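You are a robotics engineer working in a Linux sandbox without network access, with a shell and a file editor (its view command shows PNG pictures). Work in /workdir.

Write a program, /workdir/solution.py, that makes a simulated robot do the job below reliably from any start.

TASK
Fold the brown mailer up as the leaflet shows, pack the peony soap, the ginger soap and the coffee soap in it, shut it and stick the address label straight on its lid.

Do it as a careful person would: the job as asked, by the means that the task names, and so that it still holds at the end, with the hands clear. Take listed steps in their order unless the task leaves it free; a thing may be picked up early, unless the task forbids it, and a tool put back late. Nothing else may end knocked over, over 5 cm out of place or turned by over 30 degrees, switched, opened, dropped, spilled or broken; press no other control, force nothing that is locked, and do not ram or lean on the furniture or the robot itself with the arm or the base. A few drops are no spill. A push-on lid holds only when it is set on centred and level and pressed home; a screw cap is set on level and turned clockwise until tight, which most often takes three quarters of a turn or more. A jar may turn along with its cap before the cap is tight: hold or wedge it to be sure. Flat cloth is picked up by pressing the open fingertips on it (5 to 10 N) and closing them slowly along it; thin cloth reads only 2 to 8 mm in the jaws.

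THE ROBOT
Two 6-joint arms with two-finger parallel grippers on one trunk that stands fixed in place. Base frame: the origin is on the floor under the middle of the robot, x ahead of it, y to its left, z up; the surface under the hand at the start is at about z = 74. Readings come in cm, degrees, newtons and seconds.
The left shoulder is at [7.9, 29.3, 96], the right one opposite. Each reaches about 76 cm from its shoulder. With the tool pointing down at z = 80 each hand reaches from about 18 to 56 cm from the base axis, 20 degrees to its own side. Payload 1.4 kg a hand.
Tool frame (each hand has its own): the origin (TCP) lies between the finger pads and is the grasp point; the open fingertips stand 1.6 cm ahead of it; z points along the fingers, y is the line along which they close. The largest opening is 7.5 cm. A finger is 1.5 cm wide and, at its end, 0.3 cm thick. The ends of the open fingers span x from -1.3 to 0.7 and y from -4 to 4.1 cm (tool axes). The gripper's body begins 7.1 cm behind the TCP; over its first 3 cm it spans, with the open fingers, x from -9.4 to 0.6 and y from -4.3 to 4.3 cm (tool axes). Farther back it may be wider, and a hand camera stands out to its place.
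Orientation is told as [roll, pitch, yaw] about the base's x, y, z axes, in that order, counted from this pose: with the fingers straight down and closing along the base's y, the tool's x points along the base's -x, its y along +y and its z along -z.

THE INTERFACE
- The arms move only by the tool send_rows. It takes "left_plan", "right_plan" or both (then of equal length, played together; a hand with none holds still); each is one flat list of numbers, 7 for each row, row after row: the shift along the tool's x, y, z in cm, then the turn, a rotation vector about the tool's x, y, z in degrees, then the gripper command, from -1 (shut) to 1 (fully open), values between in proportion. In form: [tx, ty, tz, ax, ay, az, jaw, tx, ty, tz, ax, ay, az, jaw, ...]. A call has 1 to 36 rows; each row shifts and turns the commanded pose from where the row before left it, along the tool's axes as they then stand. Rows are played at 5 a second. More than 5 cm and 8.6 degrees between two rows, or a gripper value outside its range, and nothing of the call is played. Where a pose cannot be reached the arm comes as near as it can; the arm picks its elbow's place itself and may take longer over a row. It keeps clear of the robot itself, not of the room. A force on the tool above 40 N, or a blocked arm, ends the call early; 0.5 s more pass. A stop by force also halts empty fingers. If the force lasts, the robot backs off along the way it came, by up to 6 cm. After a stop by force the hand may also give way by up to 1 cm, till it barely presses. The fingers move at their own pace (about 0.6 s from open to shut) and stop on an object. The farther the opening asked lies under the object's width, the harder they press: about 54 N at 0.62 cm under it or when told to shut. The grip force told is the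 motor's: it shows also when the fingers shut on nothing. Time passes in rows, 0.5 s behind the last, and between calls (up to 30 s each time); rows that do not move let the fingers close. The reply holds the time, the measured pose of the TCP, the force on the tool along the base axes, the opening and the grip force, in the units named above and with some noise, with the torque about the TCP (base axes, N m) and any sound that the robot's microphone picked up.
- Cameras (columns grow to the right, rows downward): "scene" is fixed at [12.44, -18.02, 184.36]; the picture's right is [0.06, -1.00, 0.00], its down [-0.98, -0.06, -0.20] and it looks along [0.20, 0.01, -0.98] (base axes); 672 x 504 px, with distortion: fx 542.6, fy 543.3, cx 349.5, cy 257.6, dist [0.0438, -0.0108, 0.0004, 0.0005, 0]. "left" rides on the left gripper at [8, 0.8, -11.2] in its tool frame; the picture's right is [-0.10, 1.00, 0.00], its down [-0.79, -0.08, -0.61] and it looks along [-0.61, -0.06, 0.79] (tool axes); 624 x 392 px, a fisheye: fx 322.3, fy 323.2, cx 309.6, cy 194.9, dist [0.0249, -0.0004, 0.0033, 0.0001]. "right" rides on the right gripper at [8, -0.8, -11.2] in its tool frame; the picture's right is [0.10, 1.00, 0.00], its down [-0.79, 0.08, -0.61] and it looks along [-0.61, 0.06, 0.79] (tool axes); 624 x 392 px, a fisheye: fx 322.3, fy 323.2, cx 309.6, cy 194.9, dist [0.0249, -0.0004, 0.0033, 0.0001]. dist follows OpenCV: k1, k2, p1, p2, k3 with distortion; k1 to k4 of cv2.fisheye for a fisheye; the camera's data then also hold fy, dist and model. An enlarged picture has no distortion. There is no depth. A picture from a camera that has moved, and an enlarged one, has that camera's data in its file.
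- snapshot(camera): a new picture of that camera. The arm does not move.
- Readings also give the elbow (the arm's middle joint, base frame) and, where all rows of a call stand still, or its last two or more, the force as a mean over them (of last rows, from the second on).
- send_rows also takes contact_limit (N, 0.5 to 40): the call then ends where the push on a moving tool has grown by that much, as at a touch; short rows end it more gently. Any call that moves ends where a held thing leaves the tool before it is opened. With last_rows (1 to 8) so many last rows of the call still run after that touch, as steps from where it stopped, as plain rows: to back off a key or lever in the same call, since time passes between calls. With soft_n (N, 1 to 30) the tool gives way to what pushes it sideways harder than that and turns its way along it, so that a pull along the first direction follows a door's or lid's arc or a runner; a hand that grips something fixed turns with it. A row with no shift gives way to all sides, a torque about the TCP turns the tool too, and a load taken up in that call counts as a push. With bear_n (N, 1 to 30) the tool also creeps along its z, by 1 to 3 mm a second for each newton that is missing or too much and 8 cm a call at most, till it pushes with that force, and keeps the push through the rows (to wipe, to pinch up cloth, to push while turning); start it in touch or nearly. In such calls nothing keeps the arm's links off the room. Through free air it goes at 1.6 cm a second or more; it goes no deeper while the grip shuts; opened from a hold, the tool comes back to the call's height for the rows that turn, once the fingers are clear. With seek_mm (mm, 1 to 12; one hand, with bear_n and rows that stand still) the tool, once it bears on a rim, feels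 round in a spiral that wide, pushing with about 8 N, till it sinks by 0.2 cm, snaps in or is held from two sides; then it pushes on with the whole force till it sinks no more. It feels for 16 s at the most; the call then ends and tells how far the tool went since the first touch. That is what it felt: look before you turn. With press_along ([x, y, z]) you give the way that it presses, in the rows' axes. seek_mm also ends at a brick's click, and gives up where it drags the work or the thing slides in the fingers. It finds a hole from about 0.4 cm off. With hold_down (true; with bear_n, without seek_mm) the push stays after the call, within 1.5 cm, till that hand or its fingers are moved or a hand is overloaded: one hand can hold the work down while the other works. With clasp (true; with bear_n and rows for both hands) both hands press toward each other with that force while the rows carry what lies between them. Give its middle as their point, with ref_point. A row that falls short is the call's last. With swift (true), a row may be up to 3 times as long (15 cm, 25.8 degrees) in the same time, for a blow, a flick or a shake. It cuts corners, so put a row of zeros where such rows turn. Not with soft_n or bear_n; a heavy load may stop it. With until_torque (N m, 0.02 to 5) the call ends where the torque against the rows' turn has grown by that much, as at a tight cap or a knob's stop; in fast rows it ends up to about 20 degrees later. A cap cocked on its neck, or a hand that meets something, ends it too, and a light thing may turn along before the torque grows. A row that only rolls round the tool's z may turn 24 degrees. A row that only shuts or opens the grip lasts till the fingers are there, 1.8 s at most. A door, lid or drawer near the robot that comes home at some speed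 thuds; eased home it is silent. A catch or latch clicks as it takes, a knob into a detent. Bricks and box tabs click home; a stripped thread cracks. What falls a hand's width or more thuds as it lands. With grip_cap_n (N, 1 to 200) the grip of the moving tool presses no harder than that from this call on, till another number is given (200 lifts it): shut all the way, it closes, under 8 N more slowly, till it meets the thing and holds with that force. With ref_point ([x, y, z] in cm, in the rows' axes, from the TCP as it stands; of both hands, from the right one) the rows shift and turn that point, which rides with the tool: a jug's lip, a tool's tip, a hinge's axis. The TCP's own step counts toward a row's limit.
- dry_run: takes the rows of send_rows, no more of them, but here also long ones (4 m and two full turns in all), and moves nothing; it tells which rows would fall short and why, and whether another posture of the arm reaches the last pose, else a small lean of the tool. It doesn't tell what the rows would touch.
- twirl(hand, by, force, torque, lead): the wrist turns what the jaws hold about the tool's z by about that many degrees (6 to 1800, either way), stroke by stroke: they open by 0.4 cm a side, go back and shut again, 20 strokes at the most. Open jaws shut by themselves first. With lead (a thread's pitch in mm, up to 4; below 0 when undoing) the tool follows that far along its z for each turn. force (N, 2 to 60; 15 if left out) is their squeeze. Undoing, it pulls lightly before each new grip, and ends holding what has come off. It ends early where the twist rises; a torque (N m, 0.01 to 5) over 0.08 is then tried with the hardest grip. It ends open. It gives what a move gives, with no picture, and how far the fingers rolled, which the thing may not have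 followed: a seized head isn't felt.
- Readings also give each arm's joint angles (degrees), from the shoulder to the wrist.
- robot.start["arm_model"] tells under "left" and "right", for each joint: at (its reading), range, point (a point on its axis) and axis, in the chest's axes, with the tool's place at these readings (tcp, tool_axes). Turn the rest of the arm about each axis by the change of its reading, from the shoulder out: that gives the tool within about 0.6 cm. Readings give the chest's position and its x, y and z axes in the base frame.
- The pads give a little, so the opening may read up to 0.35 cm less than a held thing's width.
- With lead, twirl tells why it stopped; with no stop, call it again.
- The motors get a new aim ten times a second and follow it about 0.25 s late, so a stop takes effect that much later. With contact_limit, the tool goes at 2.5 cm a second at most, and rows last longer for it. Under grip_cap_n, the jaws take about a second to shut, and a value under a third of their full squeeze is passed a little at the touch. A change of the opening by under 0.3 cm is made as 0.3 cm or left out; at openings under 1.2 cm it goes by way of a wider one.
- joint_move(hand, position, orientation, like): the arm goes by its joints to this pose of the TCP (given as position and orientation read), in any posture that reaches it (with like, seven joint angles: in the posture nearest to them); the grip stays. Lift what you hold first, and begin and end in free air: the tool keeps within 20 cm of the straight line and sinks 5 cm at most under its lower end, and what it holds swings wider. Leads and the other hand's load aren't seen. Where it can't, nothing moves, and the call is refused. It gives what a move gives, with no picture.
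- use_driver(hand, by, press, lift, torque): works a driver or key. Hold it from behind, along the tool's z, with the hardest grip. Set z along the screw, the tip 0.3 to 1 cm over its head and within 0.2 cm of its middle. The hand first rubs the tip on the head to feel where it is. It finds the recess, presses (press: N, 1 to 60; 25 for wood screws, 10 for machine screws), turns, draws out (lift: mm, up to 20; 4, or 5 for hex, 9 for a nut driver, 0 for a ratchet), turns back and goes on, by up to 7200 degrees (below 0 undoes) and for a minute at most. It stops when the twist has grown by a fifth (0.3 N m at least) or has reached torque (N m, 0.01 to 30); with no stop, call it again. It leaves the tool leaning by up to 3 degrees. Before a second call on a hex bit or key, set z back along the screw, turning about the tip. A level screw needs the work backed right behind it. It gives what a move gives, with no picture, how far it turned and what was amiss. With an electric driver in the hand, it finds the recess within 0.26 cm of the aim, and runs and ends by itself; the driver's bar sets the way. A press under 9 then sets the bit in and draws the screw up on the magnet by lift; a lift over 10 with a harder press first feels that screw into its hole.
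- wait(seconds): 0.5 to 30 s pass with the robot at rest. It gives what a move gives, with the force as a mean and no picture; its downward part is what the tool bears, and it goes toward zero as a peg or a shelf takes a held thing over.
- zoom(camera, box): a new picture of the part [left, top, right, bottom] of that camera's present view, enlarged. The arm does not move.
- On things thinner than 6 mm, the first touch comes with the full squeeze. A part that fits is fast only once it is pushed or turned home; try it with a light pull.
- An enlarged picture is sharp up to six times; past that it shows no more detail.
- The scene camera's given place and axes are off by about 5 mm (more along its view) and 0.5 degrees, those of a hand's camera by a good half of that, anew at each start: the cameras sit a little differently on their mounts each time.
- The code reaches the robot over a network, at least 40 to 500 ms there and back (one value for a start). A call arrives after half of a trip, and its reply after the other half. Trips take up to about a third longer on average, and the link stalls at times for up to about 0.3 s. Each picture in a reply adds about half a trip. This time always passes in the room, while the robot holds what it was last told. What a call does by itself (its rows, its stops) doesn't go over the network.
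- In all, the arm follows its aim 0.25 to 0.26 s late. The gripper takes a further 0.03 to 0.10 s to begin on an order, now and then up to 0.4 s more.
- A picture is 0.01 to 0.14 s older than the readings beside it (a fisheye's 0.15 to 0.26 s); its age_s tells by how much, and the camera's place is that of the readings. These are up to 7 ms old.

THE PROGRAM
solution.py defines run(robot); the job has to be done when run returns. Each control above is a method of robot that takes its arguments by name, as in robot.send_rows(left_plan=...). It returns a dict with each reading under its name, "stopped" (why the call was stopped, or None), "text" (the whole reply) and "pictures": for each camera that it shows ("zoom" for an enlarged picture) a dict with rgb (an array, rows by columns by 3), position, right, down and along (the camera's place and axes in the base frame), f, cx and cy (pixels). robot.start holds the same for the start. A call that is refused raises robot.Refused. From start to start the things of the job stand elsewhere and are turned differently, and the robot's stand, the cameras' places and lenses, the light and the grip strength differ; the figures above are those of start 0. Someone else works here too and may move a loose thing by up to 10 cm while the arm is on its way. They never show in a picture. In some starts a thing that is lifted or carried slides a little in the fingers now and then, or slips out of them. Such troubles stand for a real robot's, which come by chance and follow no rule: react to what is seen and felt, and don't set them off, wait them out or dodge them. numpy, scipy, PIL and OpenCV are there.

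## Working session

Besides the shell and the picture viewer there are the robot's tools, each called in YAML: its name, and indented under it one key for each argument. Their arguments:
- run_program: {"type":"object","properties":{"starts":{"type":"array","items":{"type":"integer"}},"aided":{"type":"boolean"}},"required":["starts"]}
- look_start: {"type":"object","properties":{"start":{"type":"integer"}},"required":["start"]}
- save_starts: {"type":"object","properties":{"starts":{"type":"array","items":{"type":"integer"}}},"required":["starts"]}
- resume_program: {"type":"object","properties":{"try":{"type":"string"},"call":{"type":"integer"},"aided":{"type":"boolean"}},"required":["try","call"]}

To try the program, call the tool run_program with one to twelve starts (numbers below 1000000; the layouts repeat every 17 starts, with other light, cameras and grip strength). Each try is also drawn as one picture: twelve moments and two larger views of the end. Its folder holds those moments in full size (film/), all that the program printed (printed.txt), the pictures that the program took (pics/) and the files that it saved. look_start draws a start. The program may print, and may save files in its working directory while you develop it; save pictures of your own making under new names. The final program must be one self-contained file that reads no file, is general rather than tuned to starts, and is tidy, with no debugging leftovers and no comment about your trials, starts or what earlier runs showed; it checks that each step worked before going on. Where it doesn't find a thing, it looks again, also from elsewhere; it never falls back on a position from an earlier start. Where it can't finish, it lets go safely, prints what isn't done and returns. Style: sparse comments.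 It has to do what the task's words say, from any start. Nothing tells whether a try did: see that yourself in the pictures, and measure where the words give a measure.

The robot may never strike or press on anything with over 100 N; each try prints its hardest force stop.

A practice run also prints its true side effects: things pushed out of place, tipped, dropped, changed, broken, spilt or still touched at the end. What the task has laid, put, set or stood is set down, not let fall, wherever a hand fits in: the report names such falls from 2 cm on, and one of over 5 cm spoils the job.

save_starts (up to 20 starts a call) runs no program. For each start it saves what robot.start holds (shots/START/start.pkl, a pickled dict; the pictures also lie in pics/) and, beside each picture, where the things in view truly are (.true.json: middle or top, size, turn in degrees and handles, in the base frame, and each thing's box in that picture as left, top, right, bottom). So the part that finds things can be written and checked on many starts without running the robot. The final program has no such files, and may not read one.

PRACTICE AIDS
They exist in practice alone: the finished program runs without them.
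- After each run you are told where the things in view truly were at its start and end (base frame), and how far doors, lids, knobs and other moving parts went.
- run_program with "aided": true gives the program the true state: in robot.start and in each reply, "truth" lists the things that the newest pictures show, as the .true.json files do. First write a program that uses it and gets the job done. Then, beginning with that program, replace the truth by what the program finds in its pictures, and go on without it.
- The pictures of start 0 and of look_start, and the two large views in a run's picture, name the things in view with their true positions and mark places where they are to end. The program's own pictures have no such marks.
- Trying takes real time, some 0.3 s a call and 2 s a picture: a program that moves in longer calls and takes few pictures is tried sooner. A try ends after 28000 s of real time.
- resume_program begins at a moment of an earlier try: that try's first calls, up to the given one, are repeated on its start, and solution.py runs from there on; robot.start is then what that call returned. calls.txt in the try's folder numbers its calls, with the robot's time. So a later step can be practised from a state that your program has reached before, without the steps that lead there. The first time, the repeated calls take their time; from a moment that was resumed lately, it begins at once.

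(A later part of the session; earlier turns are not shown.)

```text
truly, at the start (base frame, cm): brown mailer middle [42.6, 8.1, 74.1], turned -72.0 degrees; peony soap middle [34.9, 39.2, 75.0], turned -101.0 degrees; brown mailer inside top [43.0, 8.3, 74.3], turned -72.0 degrees; ginger soap middle [45.6, 38.6, 75.0], turned 83.0 degrees; coffee soap middle [60.7, 37.3, 75.0], turned -105.0 degrees; address label middle [54.9, -25.2, 81.6], turned -90.0 degrees; brown mailer left inner wall middle [35.8, 28.7, 74.1], turned to 0.0 degrees (shut 90.0, open 0.0); brown mailer front wall middle [33.8, 5.2, 74.1], turned to 0.0 degrees (shut 90.0, open 0.0); brown mailer left wall top middle [36.9, 25.2, 74.1], turned to 0.0 degrees (shut 90.0, open 0.0); brown mailer right front ear middle [38.1, -7.2, 74.1], turned to -0.0 degrees (shut 90.0, open 0.0); brown mailer left outer wall middle [38.1, 21.6, 74.1], turned to -0.0 degrees (shut 90.0, open 0.0); brown mailer left back ear middle [47.2, 23.5, 74.1], turned to 0.0 degrees (shut 90.0, open 0.0); brown mailer left front ear middle [29.8, 17.7, 74.1], turned to -0.0 degrees (shut 90.0, open 0.0); brown mailer right outer wall middle [47.1, -5.4, 74.1], turned to -0.0 degrees (shut 90.0, open 0.0); brown mailer right wall top middle [48.3, -8.9, 74.1], turned to 0.0 degrees (shut 90.0, open 0.0); brown mailer left lid wing middle [56.3, 25.6, 74.1], turned to 0.0 degrees (shut 90.0, open 0.0)
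truly, at the end (base frame, cm): address label middle [38.0, 2.7, 80.9], turned -93.0 degrees; foot bung middle [39.0, -40.5, 75.7], turned -90.0 degrees; mould pipe middle [39.0, -50.0, 79.5], turned 0.0 degrees; brown mailer left wall top middle [38.4, 14.4, 81.0], turned to 89.6 degrees (shut 90.0, open 0.0); foot bung middle [48.5, -40.5, 75.7], turned -90.0 degrees; brown mailer left outer wall middle [38.4, 14.7, 77.6], turned to 89.6 degrees (shut 90.0, open 0.0); mould pipe middle [48.5, -50.0, 79.5], turned 0.0 degrees; brown mailer left inner wall middle [38.4, 14.0, 77.6], turned to 89.8 degrees (shut 90.0, open 0.0); brown mailer right wall top middle [37.7, -6.7, 81.0], turned to 88.2 degrees (shut 90.0, open 0.0); foot bung middle [58.0, -40.5, 75.7], turned -90.0 degrees; brown mailer right outer wall middle [37.7, -7.0, 77.6], turned to 89.6 degrees (shut 90.0, open 0.0); mould pipe middle [58.0, -50.0, 79.5], turned 0.0 degrees; brown mailer right lid wing middle [37.9, -5.3, 78.2], turned to 103.1 degrees (shut 90.0, open 0.0); brown mailer lid middle [38.1, 3.8, 80.7], turned to 91.5 degrees (shut 90.0, open 0.0); label feeder middle [60.2, -25.2, 77.7], turned -90.0 degrees; brown mailer front wall middle [32.1, 4.0, 77.5], turned to 89.4 degrees (shut 90.0, open 0.0)
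truly, parts that move: brown mailer left inner wall turns from 90 (shut) to 0 (open) degrees: 0 at the start, 0 to 122 on the way, 89.8 at the end; brown mailer front wall turns from 90 (shut) to 0 (open) degrees: 0 at the start, 0 to 161.6 on the way, 89.4 at the end; brown mailer left wall top turns from 90 (shut) to 0 (open) degrees: 0 at the start, -0.5 to 91.9 on the way, 89.6 at the end; brown mailer right front ear turns from 90 (shut) to 0 (open) degrees: -0 at the start, -78.5 to 172 on the way, 89.5 at the end; brown mailer left outer wall turns from 90 (shut) to 0 (open) degrees: -0 at the start, -0.1 to 90.4 on the way, 89.6 at the end; brown mailer left back ear turns from 90 (shut) to 0 (open) degrees: 0 at the start, 0 to 172 on the way, 89.5 at the end; brown mailer left front ear turns from 90 (shut) to 0 (open) degrees: -0 at the start, -78.5 to 172 on the way, 89.5 at the end; brown mailer right outer wall turns from 90 (shut) to 0 (open) degrees: -0 at the start, -0.1 to 90.4 on the way, 89.6 at the end
The mailer is folded, packed, shut and labelled.

start 56: the program ran to its end; ended at 1053 s after 458 calls; force stops 0; side effects: none; picture: runs/098_start56/film.png
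truly, at the start (base frame, cm): brown mailer middle [31.9, 12.1, 74.1], turned -100.0 degrees; peony soap middle [26.1, 45.3, 75.0], turned 140.0 degrees; brown mailer inside top [32.3, 12.1, 74.3], turned -100.0 degrees; ginger soap middle [38.4, 46.3, 75.0], turned -93.0 degrees; coffee soap middle [53.7, 38.0, 75.0], turned -147.0 degrees; address label middle [30.2, -21.9, 81.6], turned -96.0 degrees; brown mailer right outer wall middle [29.4, -1.9, 74.1], turned to -0.0 degrees (shut 90.0, open 0.0); brown mailer right front ear middle [20.6, 0.8, 74.1], turned to -0.0 degrees (shut 90.0, open 0.0); brown mailer right wall top middle [28.7, -5.6, 74.1], turned to 0.0 degrees (shut 90.0, open 0.0); brown mailer left inner wall middle [35.7, 33.4, 74.1], turned to 0.0 degrees (shut 90.0, open 0.0); brown mailer right inner wall middle [28.1, -9.2, 74.1], turned to 0.0 degrees (shut 90.0, open 0.0); brown mailer left wall top middle [35.1, 29.8, 74.1], turned to 0.0 degrees (shut 90.0, open 0.0); brown mailer right back ear middle [38.6, -2.4, 74.1], turned to 0.0 degrees (shut 90.0, open 0.0); brown mailer front wall middle [22.8, 13.8, 74.1], turned to 0.0 degrees (shut 90.0, open 0.0); brown mailer left outer wall middle [34.4, 26.1, 74.1], turned to -0.0 degrees (shut 90.0, open 0.0); brown mailer back wall middle [41.1, 10.5, 74.1], turned to -0.0 degrees (shut 90.0, open 0.0)
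truly, at the end (base frame, cm): brown mailer middle [35.9, 3.9, 74.1], turned -91.0 degrees; address label middle [36.0, 2.7, 80.9], turned -91.0 degrees; mould pipe middle [29.0, -45.0, 79.5], turned 0.0 degrees; mould pipe middle [38.5, -45.0, 79.5], turned 0.0 degrees; foot bung middle [29.0, -35.5, 75.7], turned -90.0 degrees; foot bung middle [38.5, -35.5, 75.7], turned -90.0 degrees; label feeder middle [35.5, -22.4, 77.7], turned -95.0 degrees; mould pipe middle [48.0, -45.0, 79.5], turned 0.0 degrees; brown mailer left wall top middle [36.0, 14.5, 81.0], turned to 84.1 degrees (shut 90.0, open 0.0); foot bung middle [48.0, -35.5, 75.7], turned -90.0 degrees; brown mailer left outer wall middle [36.0, 14.8, 77.6], turned to 89.6 degrees (shut 90.0, open 0.0); brown mailer left inner wall middle [36.0, 14.1, 77.7], turned to 95.3 degrees (shut 90.0, open 0.0); brown mailer right wall top middle [35.7, -6.6, 81.0], turned to 87.3 degrees (shut 90.0, open 0.0); brown mailer right outer wall middle [35.7, -6.9, 77.6], turned to 89.6 degrees (shut 90.0, open 0.0); brown mailer right front ear middle [32.4, -6.5, 77.4], turned to 89.5 degrees (shut 90.0, open 0.0); brown mailer right inner wall middle [35.7, -6.2, 77.6], turned to 92.1 degrees (shut 90.0, open 0.0)
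truly, parts that move: brown mailer right outer wall turns from 90 (shut) to 0 (open) degrees: -0 at the start, -0.1 to 90.4 on the way, 89.6 at the end; brown mailer right front ear turns from 90 (shut) to 0 (open) degrees: -0 at the start, -76.4 to 172 on the way, 89.5 at the end; brown mailer right wall top turns from 90 (shut) to 0 (open) degrees: 0 at the start, -0.6 to 89.9 on the way, 87.3 at the end; brown mailer left inner wall turns from 90 (shut) to 0 (open) degrees: 0 at the start, 0 to 122.8 on the way, 95.3 at the end; brown mailer right inner wall turns from 90 (shut) to 0 (open) degrees: 0 at the start, 0 to 127.7 on the way, 92.1 at the end; brown mailer left wall top turns from 90 (shut) to 0 (open) degrees: 0 at the start, -0.6 to 90.8 on the way, 84.1 at the end; brown mailer right back ear turns from 90 (shut) to 0 (open) degrees: 0 at the start, 0 to 172 on the way, 89.5 at the end; brown mailer front wall turns from 90 (shut) to 0 (open) degrees: 0 at the start, 0 to 161.2 on the way, 89.4 at the end
The mailer is folded, packed, shut and labelled.

start 57: the program ran to its end; ended at 1025 s after 450 calls; force stops 0; side effects: none; picture: runs/098_start57/film.png
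truly, at the start (base frame, cm): brown mailer middle [44.6, 1.8, 74.1], turned -101.0 degrees; peony soap middle [36.8, 26.9, 75.0], turned -116.0 degrees; brown mailer inside top [45.0, 1.8, 74.3], turned -101.0 degrees; ginger soap middle [47.1, 33.7, 75.0], turned -72.0 degrees; coffee soap middle [57.7, 28.0, 75.0], turned -156.0 degrees; address label middle [44.0, -31.9, 81.6], turned -94.0 degrees; brown mailer right front ear middle [33.1, -9.3, 74.1], turned to -0.0 degrees (shut 90.0, open 0.0); brown mailer right outer wall middle [41.9, -12.1, 74.1], turned to -0.0 degrees (shut 90.0, open 0.0); brown mailer right wall top middle [41.2, -15.8, 74.1], turned to 0.0 degrees (shut 90.0, open 0.0); brown mailer right inner wall middle [40.5, -19.4, 74.1], turned to 0.0 degrees (shut 90.0, open 0.0); brown mailer front wall middle [35.5, 3.6, 74.1], turned to 0.0 degrees (shut 90.0, open 0.0); brown mailer left front ear middle [38.1, 16.5, 74.1], turned to -0.0 degrees (shut 90.0, open 0.0); brown mailer right back ear middle [51.1, -12.8, 74.1], turned to 0.0 degrees (shut 90.0, open 0.0); brown mailer left wall top middle [48.0, 19.5, 74.1], turned to 0.0 degrees (shut 90.0, open 0.0); brown mailer left outer wall middle [47.3, 15.8, 74.1], turned to -0.0 degrees (shut 90.0, open 0.0); brown mailer left inner wall middle [48.7, 23.1, 74.1], turned to 0.0 degrees (shut 90.0, open 0.0)
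truly, at the end (base frame, cm): address label middle [37.7, -0.5, 80.9], turned -95.0 degrees; foot bung middle [39.0, -45.5, 75.7], turned -90.0 degrees; label feeder middle [49.3, -32.3, 77.7], turned -94.0 degrees; mould pipe middle [39.0, -55.0, 79.5], turned 0.0 degrees; foot bung middle [48.5, -45.5, 75.7], turned -90.0 degrees; brown mailer left wall top middle [38.5, 10.7, 81.0], turned to 89.8 degrees (shut 90.0, open 0.0); brown mailer right wall top middle [37.2, -10.3, 81.0], turned to 88.2 degrees (shut 90.0, open 0.0); brown mailer left outer wall middle [38.5, 11.0, 77.6], turned to 89.6 degrees (shut 90.0, open 0.0); brown mailer left inner wall middle [38.5, 10.3, 77.6], turned to 89.6 degrees (shut 90.0, open 0.0); brown mailer right outer wall middle [37.1, -10.7, 77.6], turned to 89.6 degrees (shut 90.0, open 0.0); mould pipe middle [48.5, -55.0, 79.5], turned 0.0 degrees; brown mailer right inner wall middle [37.2, -9.9, 77.6], turned to 91.2 degrees (shut 90.0, open 0.0); brown mailer right lid wing middle [37.4, -8.9, 78.2], turned to 103.1 degrees (shut 90.0, open 0.0); foot bung middle [58.0, -45.5, 75.7], turned -90.0 degrees; mould pipe middle [58.0, -55.0, 79.5], turned 0.0 degrees; brown mailer lid middle [37.9, 0.2, 80.7], turned to 91.4 degrees (shut 90.0, open 0.0)
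truly, parts that move: brown mailer right front ear turns from 90 (shut) to 0 (open) degrees: -0 at the start, -78.8 to 172 on the way, 89.5 at the end; brown mailer right outer wall turns from 90 (shut) to 0 (open) degrees: -0 at the start, -0.1 to 90.4 on the way, 89.6 at the end; brown mailer right wall top turns from 90 (shut) to 0 (open) degrees: 0 at the start, -0.4 to 90.6 on the way, 88.2 at the end; brown mailer right inner wall turns from 90 (shut) to 0 (open) degrees: 0 at the start, 0 to 124 on the way, 91.2 at the end; brown mailer front wall turns from 90 (shut) to 0 (open) degrees: 0 at the start, 0 to 161.8 on the way, 89.4 at the end; brown mailer left front ear turns from 90 (shut) to 0 (open) degrees: -0 at the start, -78.8 to 172 on the way, 89.5 at the end; brown mailer right back ear turns from 90 (shut) to 0 (open) degrees: 0 at the start, 0 to 172 on the way, 89.5 at the end; brown mailer left wall top turns from 90 (shut) to 0 (open) degrees: 0 at the start, -0.6 to 93.5 on the way, 89.8 at the end
The mailer is folded, packed, shut and labelled.

start 58: the program ran to its end; ended at 1009 s after 449 calls; force stops 0; side effects: none; picture: runs/098_start58/film.png
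truly, at the start (base frame, cm): brown mailer middle [41.6, 1.4, 74.1], turned -86.0 degrees; peony soap middle [32.1, 31.6, 75.0], turned -152.0 degrees; brown mailer inside top [42.0, 1.4, 74.3], turned -86.0 degrees; ginger soap middle [64.1, 34.7, 75.0], turned 90.0 degrees; coffee soap middle [45.1, 31.7, 75.0], turned -13.0 degrees; address label middle [32.9, -31.5, 81.6], turned -106.0 degrees; brown mailer front wall middle [32.3, 0.7, 74.1], turned to 0.0 degrees (shut 90.0, open 0.0); brown mailer right front ear middle [33.4, -12.4, 74.1], turned to -0.0 degrees (shut 90.0, open 0.0); brown mailer left front ear middle [31.5, 13.8, 74.1], turned to -0.0 degrees (shut 90.0, open 0.0); brown mailer right outer wall middle [42.6, -12.8, 74.1], turned to -0.0 degrees (shut 90.0, open 0.0); brown mailer right wall top middle [42.9, -16.5, 74.1], turned to 0.0 degrees (shut 90.0, open 0.0); brown mailer right inner wall middle [43.2, -20.2, 74.1], turned to 0.0 degrees (shut 90.0, open 0.0); brown mailer left outer wall middle [40.5, 15.6, 74.1], turned to -0.0 degrees (shut 90.0, open 0.0); brown mailer back wall middle [50.9, 2.1, 74.1], turned to -0.0 degrees (shut 90.0, open 0.0); brown mailer right back ear middle [51.7, -11.0, 74.1], turned to 0.0 degrees (shut 90.0, open 0.0); brown mailer left wall top middle [40.2, 19.3, 74.1], turned to 0.0 degrees (shut 90.0, open 0.0)
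truly, at the end (base frame, cm): address label middle [36.9, -1.2, 80.9], turned -92.0 degrees; label feeder middle [38.0, -33.0, 77.7], turned -105.0 degrees; foot bung middle [34.0, -45.5, 75.7], turned -90.0 degrees; foot bung middle [43.5, -45.5, 75.7], turned -90.0 degrees; mould pipe middle [34.0, -55.0, 79.5], turned 0.0 degrees; brown mailer left wall top middle [36.8, 10.7, 81.0], turned to 88.3 degrees (shut 90.0, open 0.0); brown mailer right wall top middle [36.5, -10.3, 81.0], turned to 88.3 degrees (shut 90.0, open 0.0); mould pipe middle [43.5, -55.0, 79.5], turned 0.0 degrees; brown mailer left outer wall middle [36.8, 11.0, 77.6], turned to 89.6 degrees (shut 90.0, open 0.0); brown mailer right outer wall middle [36.5, -10.7, 77.6], turned to 89.6 degrees (shut 90.0, open 0.0); brown mailer left inner wall middle [36.8, 10.3, 77.6], turned to 91.0 degrees (shut 90.0, open 0.0); foot bung middle [53.0, -45.5, 75.7], turned -90.0 degrees; brown mailer right lid wing middle [36.6, -8.9, 78.2], turned to 103.1 degrees (shut 90.0, open 0.0); mould pipe middle [53.0, -55.0, 79.5], turned 0.0 degrees; brown mailer lid middle [36.7, 0.2, 80.7], turned to 91.4 degrees (shut 90.0, open 0.0); brown mailer front wall middle [30.7, 0.3, 77.5], turned to 89.4 degrees (shut 90.0, open 0.0)
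truly, parts that move: brown mailer front wall turns from 90 (shut) to 0 (open) degrees: 0 at the start, 0 to 161.5 on the way, 89.4 at the end; brown mailer right front ear turns from 90 (shut) to 0 (open) degrees: -0 at the start, -78.1 to 172 on the way, 89.5 at the end; brown mailer left front ear turns from 90 (shut) to 0 (open) degrees: -0 at the start, -78.1 to 172 on the way, 89.5 at the end; brown mailer right outer wall turns from 90 (shut) to 0 (open) degrees: -0 at the start, -0.1 to 90.4 on the way, 89.6 at the end; brown mailer right wall top turns from 90 (shut) to 0 (open) degrees: 0 at the start, -0.6 to 90.4 on the way, 88.3 at the end; brown mailer right inner wall turns from 90 (shut) to 0 (open) degrees: 0 at the start, 0 to 125.8 on the way, 91.1 at the end; brown mailer left outer wall turns from 90 (shut) to 0 (open) degrees: -0 at the start, -0.1 to 90.5 on the way, 89.6 at the end; brown mailer back wall turns from 90 (shut) to 0 (open) degrees: -0 at the start, -0.1 to 91.1 on the way, 90.9 at the end
The mailer is folded, packed, shut and labelled.

start 59: the program ran to its end; ended at 878 s after 408 calls; force stops 0; side effects: none; picture: runs/098_start59/film.png
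truly, at the start (base frame, cm): brown mailer middle [39.4, 5.7, 74.1], turned -99.0 degrees; peony soap middle [44.2, 40.5, 75.0], turned 66.0 degrees; brown mailer inside top [39.8, 5.6, 74.3], turned -99.0 degrees; ginger soap middle [57.9, 41.8, 75.0], turned -166.0 degrees; coffee soap middle [57.9, 31.6, 75.0], turned -27.0 degrees; address label middle [44.3, -26.5, 81.6], turned -109.0 degrees; brown mailer right front ear middle [28.2, -5.7, 74.1], turned to -0.0 degrees (shut 90.0, open 0.0); brown mailer right outer wall middle [37.1, -8.3, 74.1], turned to -0.0 degrees (shut 90.0, open 0.0); brown mailer front wall middle [30.3, 7.2, 74.1], turned to -0.0 degrees (shut 90.0, open 0.0); brown mailer right wall top middle [36.4, -12.0, 74.1], turned to 0.0 degrees (shut 90.0, open 0.0); brown mailer right inner wall middle [35.8, -15.7, 74.1], turned to 0.0 degrees (shut 90.0, open 0.0); brown mailer right back ear middle [46.3, -8.8, 74.1], turned to 0.0 degrees (shut 90.0, open 0.0); brown mailer back wall middle [48.6, 4.2, 74.1], turned to -0.0 degrees (shut 90.0, open 0.0); brown mailer left front ear middle [32.5, 20.2, 74.1], turned to -0.0 degrees (shut 90.0, open 0.0); brown mailer left outer wall middle [41.8, 19.8, 74.1], turned to -0.0 degrees (shut 90.0, open 0.0); brown mailer right lid wing middle [55.6, -9.4, 74.1], turned to 0.0 degrees (shut 90.0, open 0.0)
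truly, at the end (base frame, cm): address label middle [38.4, 0.8, 80.9], turned -94.0 degrees; foot bung middle [39.0, -40.5, 75.7], turned -90.0 degrees; mould pipe middle [39.0, -50.0, 79.5], turned 0.0 degrees; label feeder middle [49.3, -28.4, 77.7], turned -109.0 degrees; foot bung middle [48.5, -40.5, 75.7], turned -90.0 degrees; brown mailer left wall top middle [38.6, 12.5, 81.0], turned to 89.3 degrees (shut 90.0, open 0.0); mould pipe middle [48.5, -50.0, 79.5], turned 0.0 degrees; brown mailer left outer wall middle [38.6, 12.9, 77.6], turned to 89.6 degrees (shut 90.0, open 0.0); brown mailer left inner wall middle [38.6, 12.2, 77.6], turned to 90.1 degrees (shut 90.0, open 0.0); brown mailer right wall top middle [37.4, -8.5, 81.0], turned to 88.9 degrees (shut 90.0, open 0.0); brown mailer right outer wall middle [37.4, -8.8, 77.6], turned to 89.6 degrees (shut 90.0, open 0.0); foot bung middle [58.0, -40.5, 75.7], turned -90.0 degrees; brown mailer right lid wing middle [37.6, -7.1, 78.2], turned to 103.1 degrees (shut 90.0, open 0.0); mould pipe middle [58.0, -50.0, 79.5], turned 0.0 degrees; brown mailer lid middle [38.1, 2.0, 80.7], turned to 91.5 degrees (shut 90.0, open 0.0); brown mailer front wall middle [32.1, 2.4, 77.5], turned to 89.4 degrees (shut 90.0, open 0.0)
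truly, parts that move: brown mailer right front ear turns from 90 (shut) to 0 (open) degrees: -0 at the start, -66 to 172 on the way, 89.5 at the end; brown mailer right outer wall turns from 90 (shut) to 0 (open) degrees: -0 at the start, -0.1 to 90.4 on the way, 89.6 at the end; brown mailer front wall turns from 90 (shut) to 0 (open) degrees: -0 at the start, -0 to 158.7 on the way, 89.4 at the end; brown mailer right wall top turns from 90 (shut) to 0 (open) degrees: 0 at the start, -0.7 to 90.7 on the way, 88.9 at the end; brown mailer right inner wall turns from 90 (shut) to 0 (open) degrees: 0 at the start, 0 to 127.2 on the way, 90.5 at the end; brown mailer right back ear turns from 90 (shut) to 0 (open) degrees: 0 at the start, 0 to 172 on the way, 89.5 at the end; brown mailer back wall turns from 90 (shut) to 0 (open) degrees: -0 at the start, -0.1 to 91.1 on the way, 90.8 at the end; brown mailer left front ear turns from 90 (shut) to 0 (open) degrees: -0 at the start, -66 to 172 on the way, 89.5 at the end
The mailer is folded, packed, shut and labelled.

start 60: the program ran to its end; ended at 1012 s after 429 calls; force stops 0; side effects: none; picture: runs/098_start60/film.png
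truly, at the start (base frame, cm): brown mailer middle [30.9, 1.0, 74.1], turned -87.0 degrees; peony soap middle [27.5, 32.4, 75.0], turned -133.0 degrees; brown mailer inside top [31.3, 1.0, 74.3], turned -87.0 degrees; ginger soap middle [39.4, 35.6, 75.0], turned -137.0 degrees; coffee soap middle [51.0, 26.0, 75.0], turned 31.0 degrees; address label middle [43.1, -24.7, 81.6], turned -127.0 degrees; brown mailer left inner wall middle [29.8, 22.7, 74.1], turned to 0.0 degrees (shut 90.0, open 0.0); brown mailer left wall top middle [30.0, 19.0, 74.1], turned to 0.0 degrees (shut 90.0, open 0.0); brown mailer front wall middle [21.6, 0.6, 74.1], turned to -0.0 degrees (shut 90.0, open 0.0); brown mailer left outer wall middle [30.2, 15.3, 74.1], turned to -0.0 degrees (shut 90.0, open 0.0); brown mailer right front ear middle [22.3, -12.5, 74.1], turned to -0.0 degrees (shut 90.0, open 0.0); brown mailer right outer wall middle [31.5, -13.2, 74.1], turned to -0.0 degrees (shut 90.0, open 0.0); brown mailer left back ear middle [39.4, 14.6, 74.1], turned to 0.0 degrees (shut 90.0, open 0.0); brown mailer right wall top middle [31.7, -16.9, 74.1], turned to 0.0 degrees (shut 90.0, open 0.0); brown mailer back wall middle [40.2, 1.5, 74.1], turned to -0.0 degrees (shut 90.0, open 0.0); brown mailer left front ear middle [21.1, 13.7, 74.1], turned to -0.0 degrees (shut 90.0, open 0.0)
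truly, at the end (base frame, cm): address label middle [36.8, 0.6, 80.9], turned -94.0 degrees; foot bung middle [29.0, -45.5, 75.7], turned -90.0 degrees; foot bung middle [38.5, -45.5, 75.7], turned -90.0 degrees; label feeder middle [47.3, -27.9, 77.7], turned -127.0 degrees; mould pipe middle [29.0, -55.0, 79.5], turned 0.0 degrees; mould pipe middle [38.5, -55.0, 79.5], turned 0.0 degrees; brown mailer left wall top middle [37.0, 12.0, 81.0], turned to 89.4 degrees (shut 90.0, open 0.0); foot bung middle [48.0, -45.5, 75.7], turned -90.0 degrees; brown mailer left outer wall middle [37.1, 12.4, 77.6], turned to 89.6 degrees (shut 90.0, open 0.0); brown mailer left inner wall middle [37.0, 11.6, 77.6], turned to 90.0 degrees (shut 90.0, open 0.0); brown mailer right wall top middle [36.3, -9.0, 81.0], turned to 87.6 degrees (shut 90.0, open 0.0); mould pipe middle [48.0, -55.0, 79.5], turned 0.0 degrees; brown mailer right outer wall middle [36.2, -9.3, 77.6], turned to 89.6 degrees (shut 90.0, open 0.0); brown mailer right inner wall middle [36.3, -8.6, 77.6], turned to 91.8 degrees (shut 90.0, open 0.0); brown mailer right lid wing middle [36.4, -7.6, 78.2], turned to 103.1 degrees (shut 90.0, open 0.0); brown mailer lid middle [36.7, 1.5, 80.7], turned to 91.5 degrees (shut 90.0, open 0.0)
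truly, parts that move: brown mailer left inner wall turns from 90 (shut) to 0 (open) degrees: 0 at the start, 0 to 125.1 on the way, 90 at the end; brown mailer left wall top turns from 90 (shut) to 0 (open) degrees: 0 at the start, -0.8 to 91.6 on the way, 89.4 at the end; brown mailer front wall turns from 90 (shut) to 0 (open) degrees: -0 at the start, -0 to 161.2 on the way, 89.5 at the end; brown mailer left outer wall turns from 90 (shut) to 0 (open) degrees: -0 at the start, -0.1 to 90.6 on the way, 89.6 at the end; brown mailer right front ear turns from 90 (shut) to 0 (open) degrees: -0 at the start, -76.8 to 172 on the way, 89.5 at the end; brown mailer right outer wall turns from 90 (shut) to 0 (open) degrees: -0 at the start, -0.1 to 90.4 on the way, 89.6 at the end; brown mailer left back ear turns from 90 (shut) to 0 (open) degrees: 0 at the start, 0 to 172 on the way, 89.5 at the end; brown mailer right wall top turns from 90 (shut) to 0 (open) degrees: 0 at the start, -0.6 to 89.4 on the way, 87.6 at the end
The mailer is folded, packed, shut and labelled.

start 61: the program ran to its end; ended at 913 s after 403 calls; force stops 0; side effects: none; picture: runs/098_start61/film.png
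truly, at the start (base frame, cm): brown mailer middle [37.3, -3.3, 74.1], turned -107.0 degrees; peony soap middle [35.1, 31.4, 75.0], turned -165.0 degrees; brown mailer inside top [37.7, -3.4, 74.3], turned -107.0 degrees; ginger soap middle [59.8, 26.1, 75.0], turned -124.0 degrees; coffee soap middle [49.0, 29.2, 75.0], turned -1.0 degrees; address label middle [38.6, -40.0, 81.6], turned -86.0 degrees; brown mailer right outer wall middle [33.2, -16.9, 74.1], turned to -0.0 degrees (shut 90.0, open 0.0); brown mailer right front ear middle [24.7, -13.2, 74.1], turned to -0.0 degrees (shut 90.0, open 0.0); brown mailer front wall middle [28.4, -0.6, 74.1], turned to 0.0 degrees (shut 90.0, open 0.0); brown mailer right wall top middle [32.1, -20.5, 74.1], turned to 0.0 degrees (shut 90.0, open 0.0); brown mailer right back ear middle [42.3, -18.5, 74.1], turned to 0.0 degrees (shut 90.0, open 0.0); brown mailer back wall middle [46.2, -6.0, 74.1], turned to -0.0 degrees (shut 90.0, open 0.0); brown mailer right inner wall middle [31.0, -24.0, 74.1], turned to 0.0 degrees (shut 90.0, open 0.0); brown mailer left front ear middle [32.3, 11.9, 74.1], turned to -0.0 degrees (shut 90.0, open 0.0); brown mailer left outer wall middle [41.4, 10.3, 74.1], turned to -0.0 degrees (shut 90.0, open 0.0); brown mailer right lid wing middle [51.4, -20.3, 74.1], turned to 0.0 degrees (shut 90.0, open 0.0)
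truly, at the end (base frame, cm): address label middle [39.5, -1.4, 80.9], turned -93.0 degrees; label feeder middle [43.9, -39.7, 77.7], turned -86.0 degrees; foot bung middle [34.0, -50.5, 75.7], turned -90.0 degrees; foot bung middle [43.5, -50.5, 75.7], turned -90.0 degrees; brown mailer right wall top middle [38.8, -10.5, 81.0], turned to 88.4 degrees (shut 90.0, open 0.0); brown mailer left wall top middle [39.7, 10.5, 81.0], turned to 87.8 degrees (shut 90.0, open 0.0); brown mailer right outer wall middle [38.8, -10.9, 77.6], turned to 89.6 degrees (shut 90.0, open 0.0); brown mailer left outer wall middle [39.7, 10.8, 77.6], turned to 89.6 degrees (shut 90.0, open 0.0); mould pipe middle [34.0, -60.0, 79.5], turned 0.0 degrees; brown mailer left inner wall middle [39.7, 10.1, 77.6], turned to 91.6 degrees (shut 90.0, open 0.0); brown mailer right lid wing middle [39.0, -9.1, 78.2], turned to 103.1 degrees (shut 90.0, open 0.0); mould pipe middle [43.5, -60.0, 79.5], turned 0.0 degrees; foot bung middle [53.0, -50.5, 75.7], turned -90.0 degrees; mould pipe middle [53.0, -60.0, 79.5], turned 0.0 degrees; leaflet middle [68.1, -41.7, 87.3], turned -90.0 degrees; brown mailer lid middle [39.3, 0.0, 80.7], turned to 91.4 degrees (shut 90.0, open 0.0)
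truly, parts that move: brown mailer right outer wall turns from 90 (shut) to 0 (open) degrees: -0 at the start, -0.1 to 90.4 on the way, 89.6 at the end; brown mailer right front ear turns from 90 (shut) to 0 (open) degrees: -0 at the start, -78.8 to 172 on the way, 89.5 at the end; brown mailer front wall turns from 90 (shut) to 0 (open) degrees: 0 at the start, 0 to 161.8 on the way, 89.4 at the end; brown mailer right wall top turns from 90 (shut) to 0 (open) degrees: 0 at the start, -0.9 to 91.2 on the way, 88.4 at the end; brown mailer right back ear turns from 90 (shut) to 0 (open) degrees: 0 at the start, 0 to 172 on the way, 89.5 at the end; brown mailer back wall turns from 90 (shut) to 0 (open) degrees: -0 at the start, -0.1 to 91.1 on the way, 90.9 at the end; brown mailer right inner wall turns from 90 (shut) to 0 (open) degrees: 0 at the start, 0 to 121.5 on the way, 91 at the end; brown mailer left front ear turns from 90 (shut) to 0 (open) degrees: -0 at the start, -78.8 to 172 on the way, 89.5 at the end
The mailer is folded, packed, shut and labelled.

start 62: the program ran to its end; ended at 999 s after 431 calls; force stops 1, the hardest at 40 N; side effects: none; picture: runs/098_start62/film.png
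truly, at the start (base frame, cm): brown mailer middle [41.2, 9.8, 74.1], turned -70.0 degrees; peony soap middle [31.4, 40.9, 75.0], turned 93.0 degrees; brown mailer inside top [41.6, 10.0, 74.3], turned -70.0 degrees; ginger soap middle [40.7, 41.7, 75.0], turned -159.0 degrees; coffee soap middle [52.2, 36.3, 75.0], turned 139.0 degrees; address label middle [36.9, -25.9, 81.6], turned -107.0 degrees; foot bung middle [34.0, -40.5, 75.7], turned -90.0 degrees; mould pipe middle [34.0, -50.0, 79.5], turned 0.0 degrees; label feeder middle [41.9, -27.5, 77.7], turned -107.0 degrees; foot bung middle [43.5, -40.5, 75.7], turned -90.0 degrees; mould pipe middle [43.5, -50.0, 79.5], turned 0.0 degrees; foot bung middle [53.0, -40.5, 75.7], turned -90.0 degrees; mould pipe middle [53.0, -50.0, 79.5], turned 0.0 degrees; pull knob middle [31.5, -65.0, 75.1], turned 0.0 degrees; brown mailer right inner wall middle [48.8, -10.5, 74.1], turned to 0.0 degrees (shut 90.0, open 0.0); brown mailer right front ear middle [37.2, -5.7, 74.1], turned to -0.0 degrees (shut 90.0, open 0.0)
truly, at the end (base frame, cm): address label middle [35.4, 0.8, 80.9], turned -89.0 degrees; foot bung middle [34.0, -40.5, 75.7], turned -90.0 degrees; label feeder middle [41.9, -27.5, 77.7], turned -107.0 degrees; mould pipe middle [34.0, -50.0, 79.5], turned 0.0 degrees; foot bung middle [43.5, -40.5, 75.7], turned -90.0 degrees; mould pipe middle [43.5, -50.0, 79.5], turned 0.0 degrees; brown mailer left wall top middle [35.6, 12.6, 81.0], turned to 89.6 degrees (shut 90.0, open 0.0); brown mailer left outer wall middle [35.6, 12.9, 77.6], turned to 89.6 degrees (shut 90.0, open 0.0); brown mailer left inner wall middle [35.6, 12.2, 77.6], turned to 89.8 degrees (shut 90.0, open 0.0); foot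 bung middle [53.0, -40.5, 75.7], turned -90.0 degrees; brown mailer right wall top middle [36.5, -8.4, 81.0], turned to 88.2 degrees (shut 90.0, open 0.0); mould pipe middle [53.0, -50.0, 79.5], turned 0.0 degrees; brown mailer right front ear middle [33.2, -8.6, 77.4], turned to 89.5 degrees (shut 90.0, open 0.0); brown mailer right outer wall middle [36.5, -8.8, 77.6], turned to 89.6 degrees (shut 90.0, open 0.0); brown mailer right inner wall middle [36.5, -8.1, 77.6], turned to 91.2 degrees (shut 90.0, open 0.0); brown mailer right lid wing middle [36.6, -7.0, 78.2], turned to 103.1 degrees (shut 90.0, open 0.0)
truly, parts that move: brown mailer right inner wall turns from 90 (shut) to 0 (open) degrees: 0 at the start, 0 to 127.1 on the way, 91.2 at the end; brown mailer right front ear turns from 90 (shut) to 0 (open) degrees: -0 at the start, -78.5 to 172 on the way, 89.5 at the end; brown mailer left front ear turns from 90 (shut) to 0 (open) degrees: -0 at the start, -78.5 to 172 on the way, 89.5 at the end; brown mailer left outer wall turns from 90 (shut) to 0 (open) degrees: -0 at the start, -0.1 to 90.5 on the way, 89.6 at the end; brown mailer left wall top turns from 90 (shut) to 0 (open) degrees: 0 at the start, -0.5 to 92.1 on the way, 89.6 at the end; brown mailer left inner wall turns from 90 (shut) to 0 (open) degrees: 0 at the start, 0 to 122.9 on the way, 89.8 at the end; brown mailer front wall turns from 90 (shut) to 0 (open) degrees: 0 at the start, 0 to 161.6 on the way, 89.4 at the end; brown mailer left back ear turns from 90 (shut) to 0 (open) degrees: 0 at the start, 0 to 172 on the way, 89.5 at the end
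The mailer is folded, packed, shut and labelled.

start 63: the program ran to its end; ended at 1022 s after 462 calls; force stops 0; side effects: none; picture: runs/098_start63/film.png
truly, at the start (base frame, cm): brown mailer middle [38.4, 1.1, 74.1], turned -108.0 degrees; peony soap middle [57.4, 18.6, 75.0], turned -162.0 degrees; brown mailer inside top [38.8, 1.0, 74.3], turned -108.0 degrees; ginger soap middle [27.5, 31.8, 75.0], turned -122.0 degrees; coffee soap middle [41.7, 30.3, 75.0], turned 89.0 degrees; address label middle [38.3, -39.4, 81.6], turned -68.0 degrees; brown mailer left front ear middle [33.7, 16.4, 74.1], turned to -0.0 degrees (shut 90.0, open 0.0); brown mailer left wall top middle [43.9, 18.2, 74.1], turned to 0.0 degrees (shut 90.0, open 0.0); brown mailer left outer wall middle [42.7, 14.6, 74.1], turned to -0.0 degrees (shut 90.0, open 0.0); brown mailer left inner wall middle [45.0, 21.7, 74.1], turned to 0.0 degrees (shut 90.0, open 0.0); brown mailer right front ear middle [25.6, -8.6, 74.1], turned to -0.0 degrees (shut 90.0, open 0.0); brown mailer right outer wall middle [34.0, -12.5, 74.1], turned to -0.0 degrees (shut 90.0, open 0.0); brown mailer right wall top middle [32.9, -16.0, 74.1], turned to 0.0 degrees (shut 90.0, open 0.0); brown mailer front wall middle [29.5, 3.9, 74.1], turned to 0.0 degrees (shut 90.0, open 0.0); brown mailer right inner wall middle [31.8, -19.5, 74.1], turned to 0.0 degrees (shut 90.0, open 0.0); brown mailer left back ear middle [51.1, 10.8, 74.1], turned to 0.0 degrees (shut 90.0, open 0.0)
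truly, at the end (base frame, cm): address label middle [37.1, -1.4, 80.9], turned -92.0 degrees; label feeder middle [43.2, -37.4, 77.7], turned -66.0 degrees; foot bung middle [29.0, -50.5, 75.7], turned -90.0 degrees; foot bung middle [38.5, -50.5, 75.7], turned -90.0 degrees; brown mailer left wall top middle [36.7, 10.6, 81.0], turned to 90.0 degrees (shut 90.0, open 0.0); brown mailer right wall top middle [36.3, -10.4, 81.0], turned to 89.6 degrees (shut 90.0, open 0.0); foot bung middle [48.0, -50.5, 75.7], turned -90.0 degrees; brown mailer left outer wall middle [36.8, 11.0, 77.6], turned to 89.6 degrees (shut 90.0, open 0.0); brown mailer right outer wall middle [36.3, -10.7, 77.6], turned to 89.6 degrees (shut 90.0, open 0.0); brown mailer left inner wall middle [36.7, 10.3, 77.6], turned to 89.4 degrees (shut 90.0, open 0.0); mould pipe middle [29.0, -60.0, 79.5], turned 0.0 degrees; mould pipe middle [38.5, -60.0, 79.5], turned 0.0 degrees; brown mailer right lid wing middle [36.5, -9.0, 78.2], turned to 103.1 degrees (shut 90.0, open 0.0); mould pipe middle [48.0, -60.0, 79.5], turned 0.0 degrees; leaflet middle [64.4, -42.1, 87.3], turned -86.0 degrees; brown mailer lid middle [36.6, 0.1, 80.7], turned to 91.5 degrees (shut 90.0, open 0.0)
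truly, parts that move: brown mailer left front ear turns from 90 (shut) to 0 (open) degrees: -0 at the start, -78 to 172 on the way, 89.5 at the end; brown mailer left wall top turns from 90 (shut) to 0 (open) degrees: 0 at the start, -0.6 to 92.3 on the way, 90 at the end; brown mailer left outer wall turns from 90 (shut) to 0 (open) degrees: -0 at the start, -0.1 to 91.5 on the way, 89.6 at the end; brown mailer left inner wall turns from 90 (shut) to 0 (open) degrees: 0 at the start, 0 to 123.6 on the way, 89.4 at the end; brown mailer right front ear turns from 90 (shut) to 0 (open) degrees: -0 at the start, -78 to 172 on the way, 89.5 at the end; brown mailer right outer wall turns from 90 (shut) to 0 (open) degrees: -0 at the start, -0.1 to 90.4 on the way, 89.6 at the end; brown mailer right wall top turns from 90 (shut) to 0 (open) degrees: 0 at the start, -0.6 to 91 on the way, 89.6 at the end; brown mailer front wall turns from 90 (shut) to 0 (open) degrees: 0 at the start, 0 to 161.5 on the way, 89.4 at the end
The mailer is folded, packed, shut and labelled.
```

```bash
cd /workdir; for s in 52 53 62; do echo $s $(ls runs/098_start$s/pics/*.png | tail -16 | xargs -n1 basename); done; ls runs/098_start52; cat mont.py; for s in 53 62 56; do echo == $s; grep -n joint_move runs/098_start$s/calls.txt | tr '\n' ';'; echo; done
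```

```text
52 337_left.png 345_right.png 352_left.png 353_left.png 354_right.png 370_left.png 371_right.png 400_left.png 405_left.png 424_left.png 425_right.png 428_left.png 431_left.png 438_left.png 441_right.png 452_right.png
53 423_right.png 449_left.png 450_right.png 465_left.png 466_right.png 468_left.png 469_right.png 497_left.png 502_left.png 519_left.png 520_right.png 523_left.png 525_left.png 532_left.png 535_right.png 546_right.png
62 367_left.png 372_right.png 380_left.png 381_left.png 382_right.png 396_left.png 397_right.png 430_left.png 436_left.png 453_left.png 454_right.png 457_left.png 459_left.png 466_left.png 469_right.png 479_right.png
calls.txt
film
film.png
pics
printed.txt
solution.py
import sys,glob
from PIL import Image,ImageDraw
def mont(fs,out,cols=3,w=None):
    ims=[Image.open(f).convert('RGB') for f in fs]
    if w: ims=[i.resize((w,int(i.height*w/i.width)),Image.LANCZOS) for i in ims]
    W=max(i.width for i in ims);H=max(i.height for i in ims)
    M=Image.new('RGB',(W*min(cols,len(ims)),H*((len(ims)+cols-1)//cols)))
    for j,(i,f) in enumerate(zip(ims,fs)):
        ImageDraw.Draw(i).text((3,3),f.split('/')[-1],fill=(255,255,0))
        M.paste(i,((j%cols)*W,(j//cols)*H))
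    M.save(out)
if __name__=='__main__':
    a=sys.argv[1:]
    mont(a[3:],a[0],int(a[1]),int(a[2]) or None)
== 53
80:80 202.9 s joint_move;253:253 611.0 s joint_move;254:254 611.9 s joint_move;292:292 696.0 s joint_move;299:299 709.0 s joint_move;313:313 741.1 s joint_move;315:315 743.3 s joint_move;396:396 898.7 s joint_move;398:398 900.8 s joint_move;411:411 924.4 s joint_move;413:413 926.5 s joint_move;466:466 1052.1 s joint_move;
== 62
228:228 555.6 s joint_move;229:229 556.5 s joint_move;260:260 624.7 s joint_move;273:273 651.1 s joint_move;401:401 929.2 s joint_move;403:403 932.3 s joint_move;
== 56
232:232 556.5 s joint_move;233:233 557.5 s joint_move;267:267 636.8 s joint_move;277:277 657.2 s joint_move;289:289 685.1 s joint_move;291:291 687.4 s joint_move;366:366 846.4 s joint_move;368:368 848.6 s joint_move;424:424 980.5 s joint_move;426:426 983.3 s joint_move;
```

View /workdir/runs/098_start53/film.png

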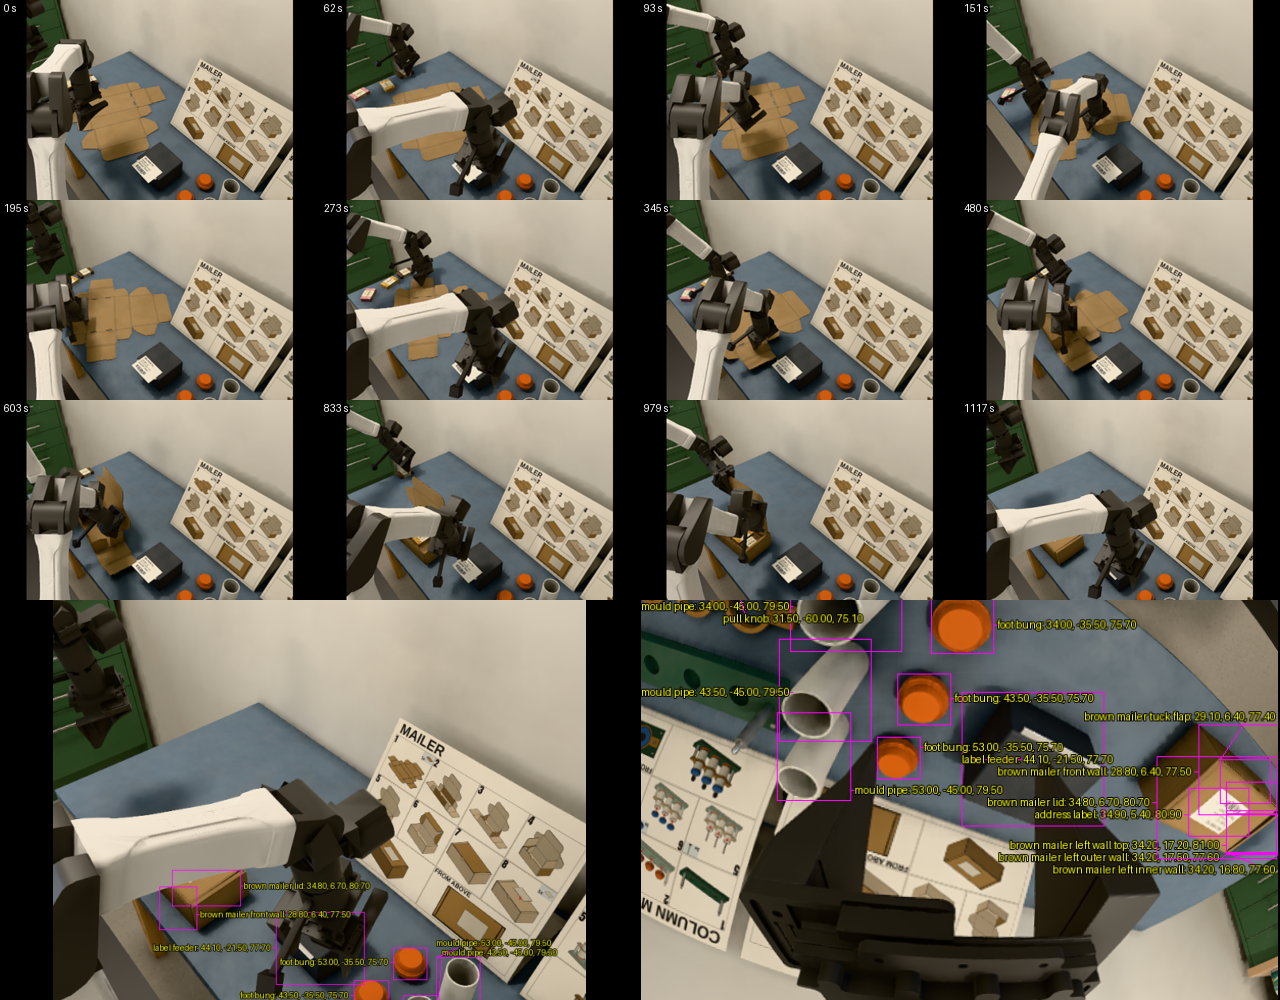

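```bash
cd /workdir; cat > chk.py <<'E'
import sys,glob
from PIL import Image,ImageDraw
runs=sorted(glob.glob(f'runs/{sys.argv[1]}_start*'),key=lambda r:int(r.split('start')[1]))
for out,k in (('/tmp/in.png',-11),('/tmp/end.png',-1)):
    M=Image.new('RGB',(4*420,330*((len(runs)+3)//4)))
    for j,r in enumerate(runs):
        f=sorted(glob.glob(r+'/pics/*.png'))[k]
        im=Image.open(f).convert('RGB').crop((100,0,520,330))
        ImageDraw.Draw(im).text((3,3),r[5:]+' '+f.split('/')[-1],fill=(255,255,0))
        M.paste(im,((j%4)*420,(j//4)*330))
    M.save(out)
E
python3 chk.py 098
```

```text
(no output)
```

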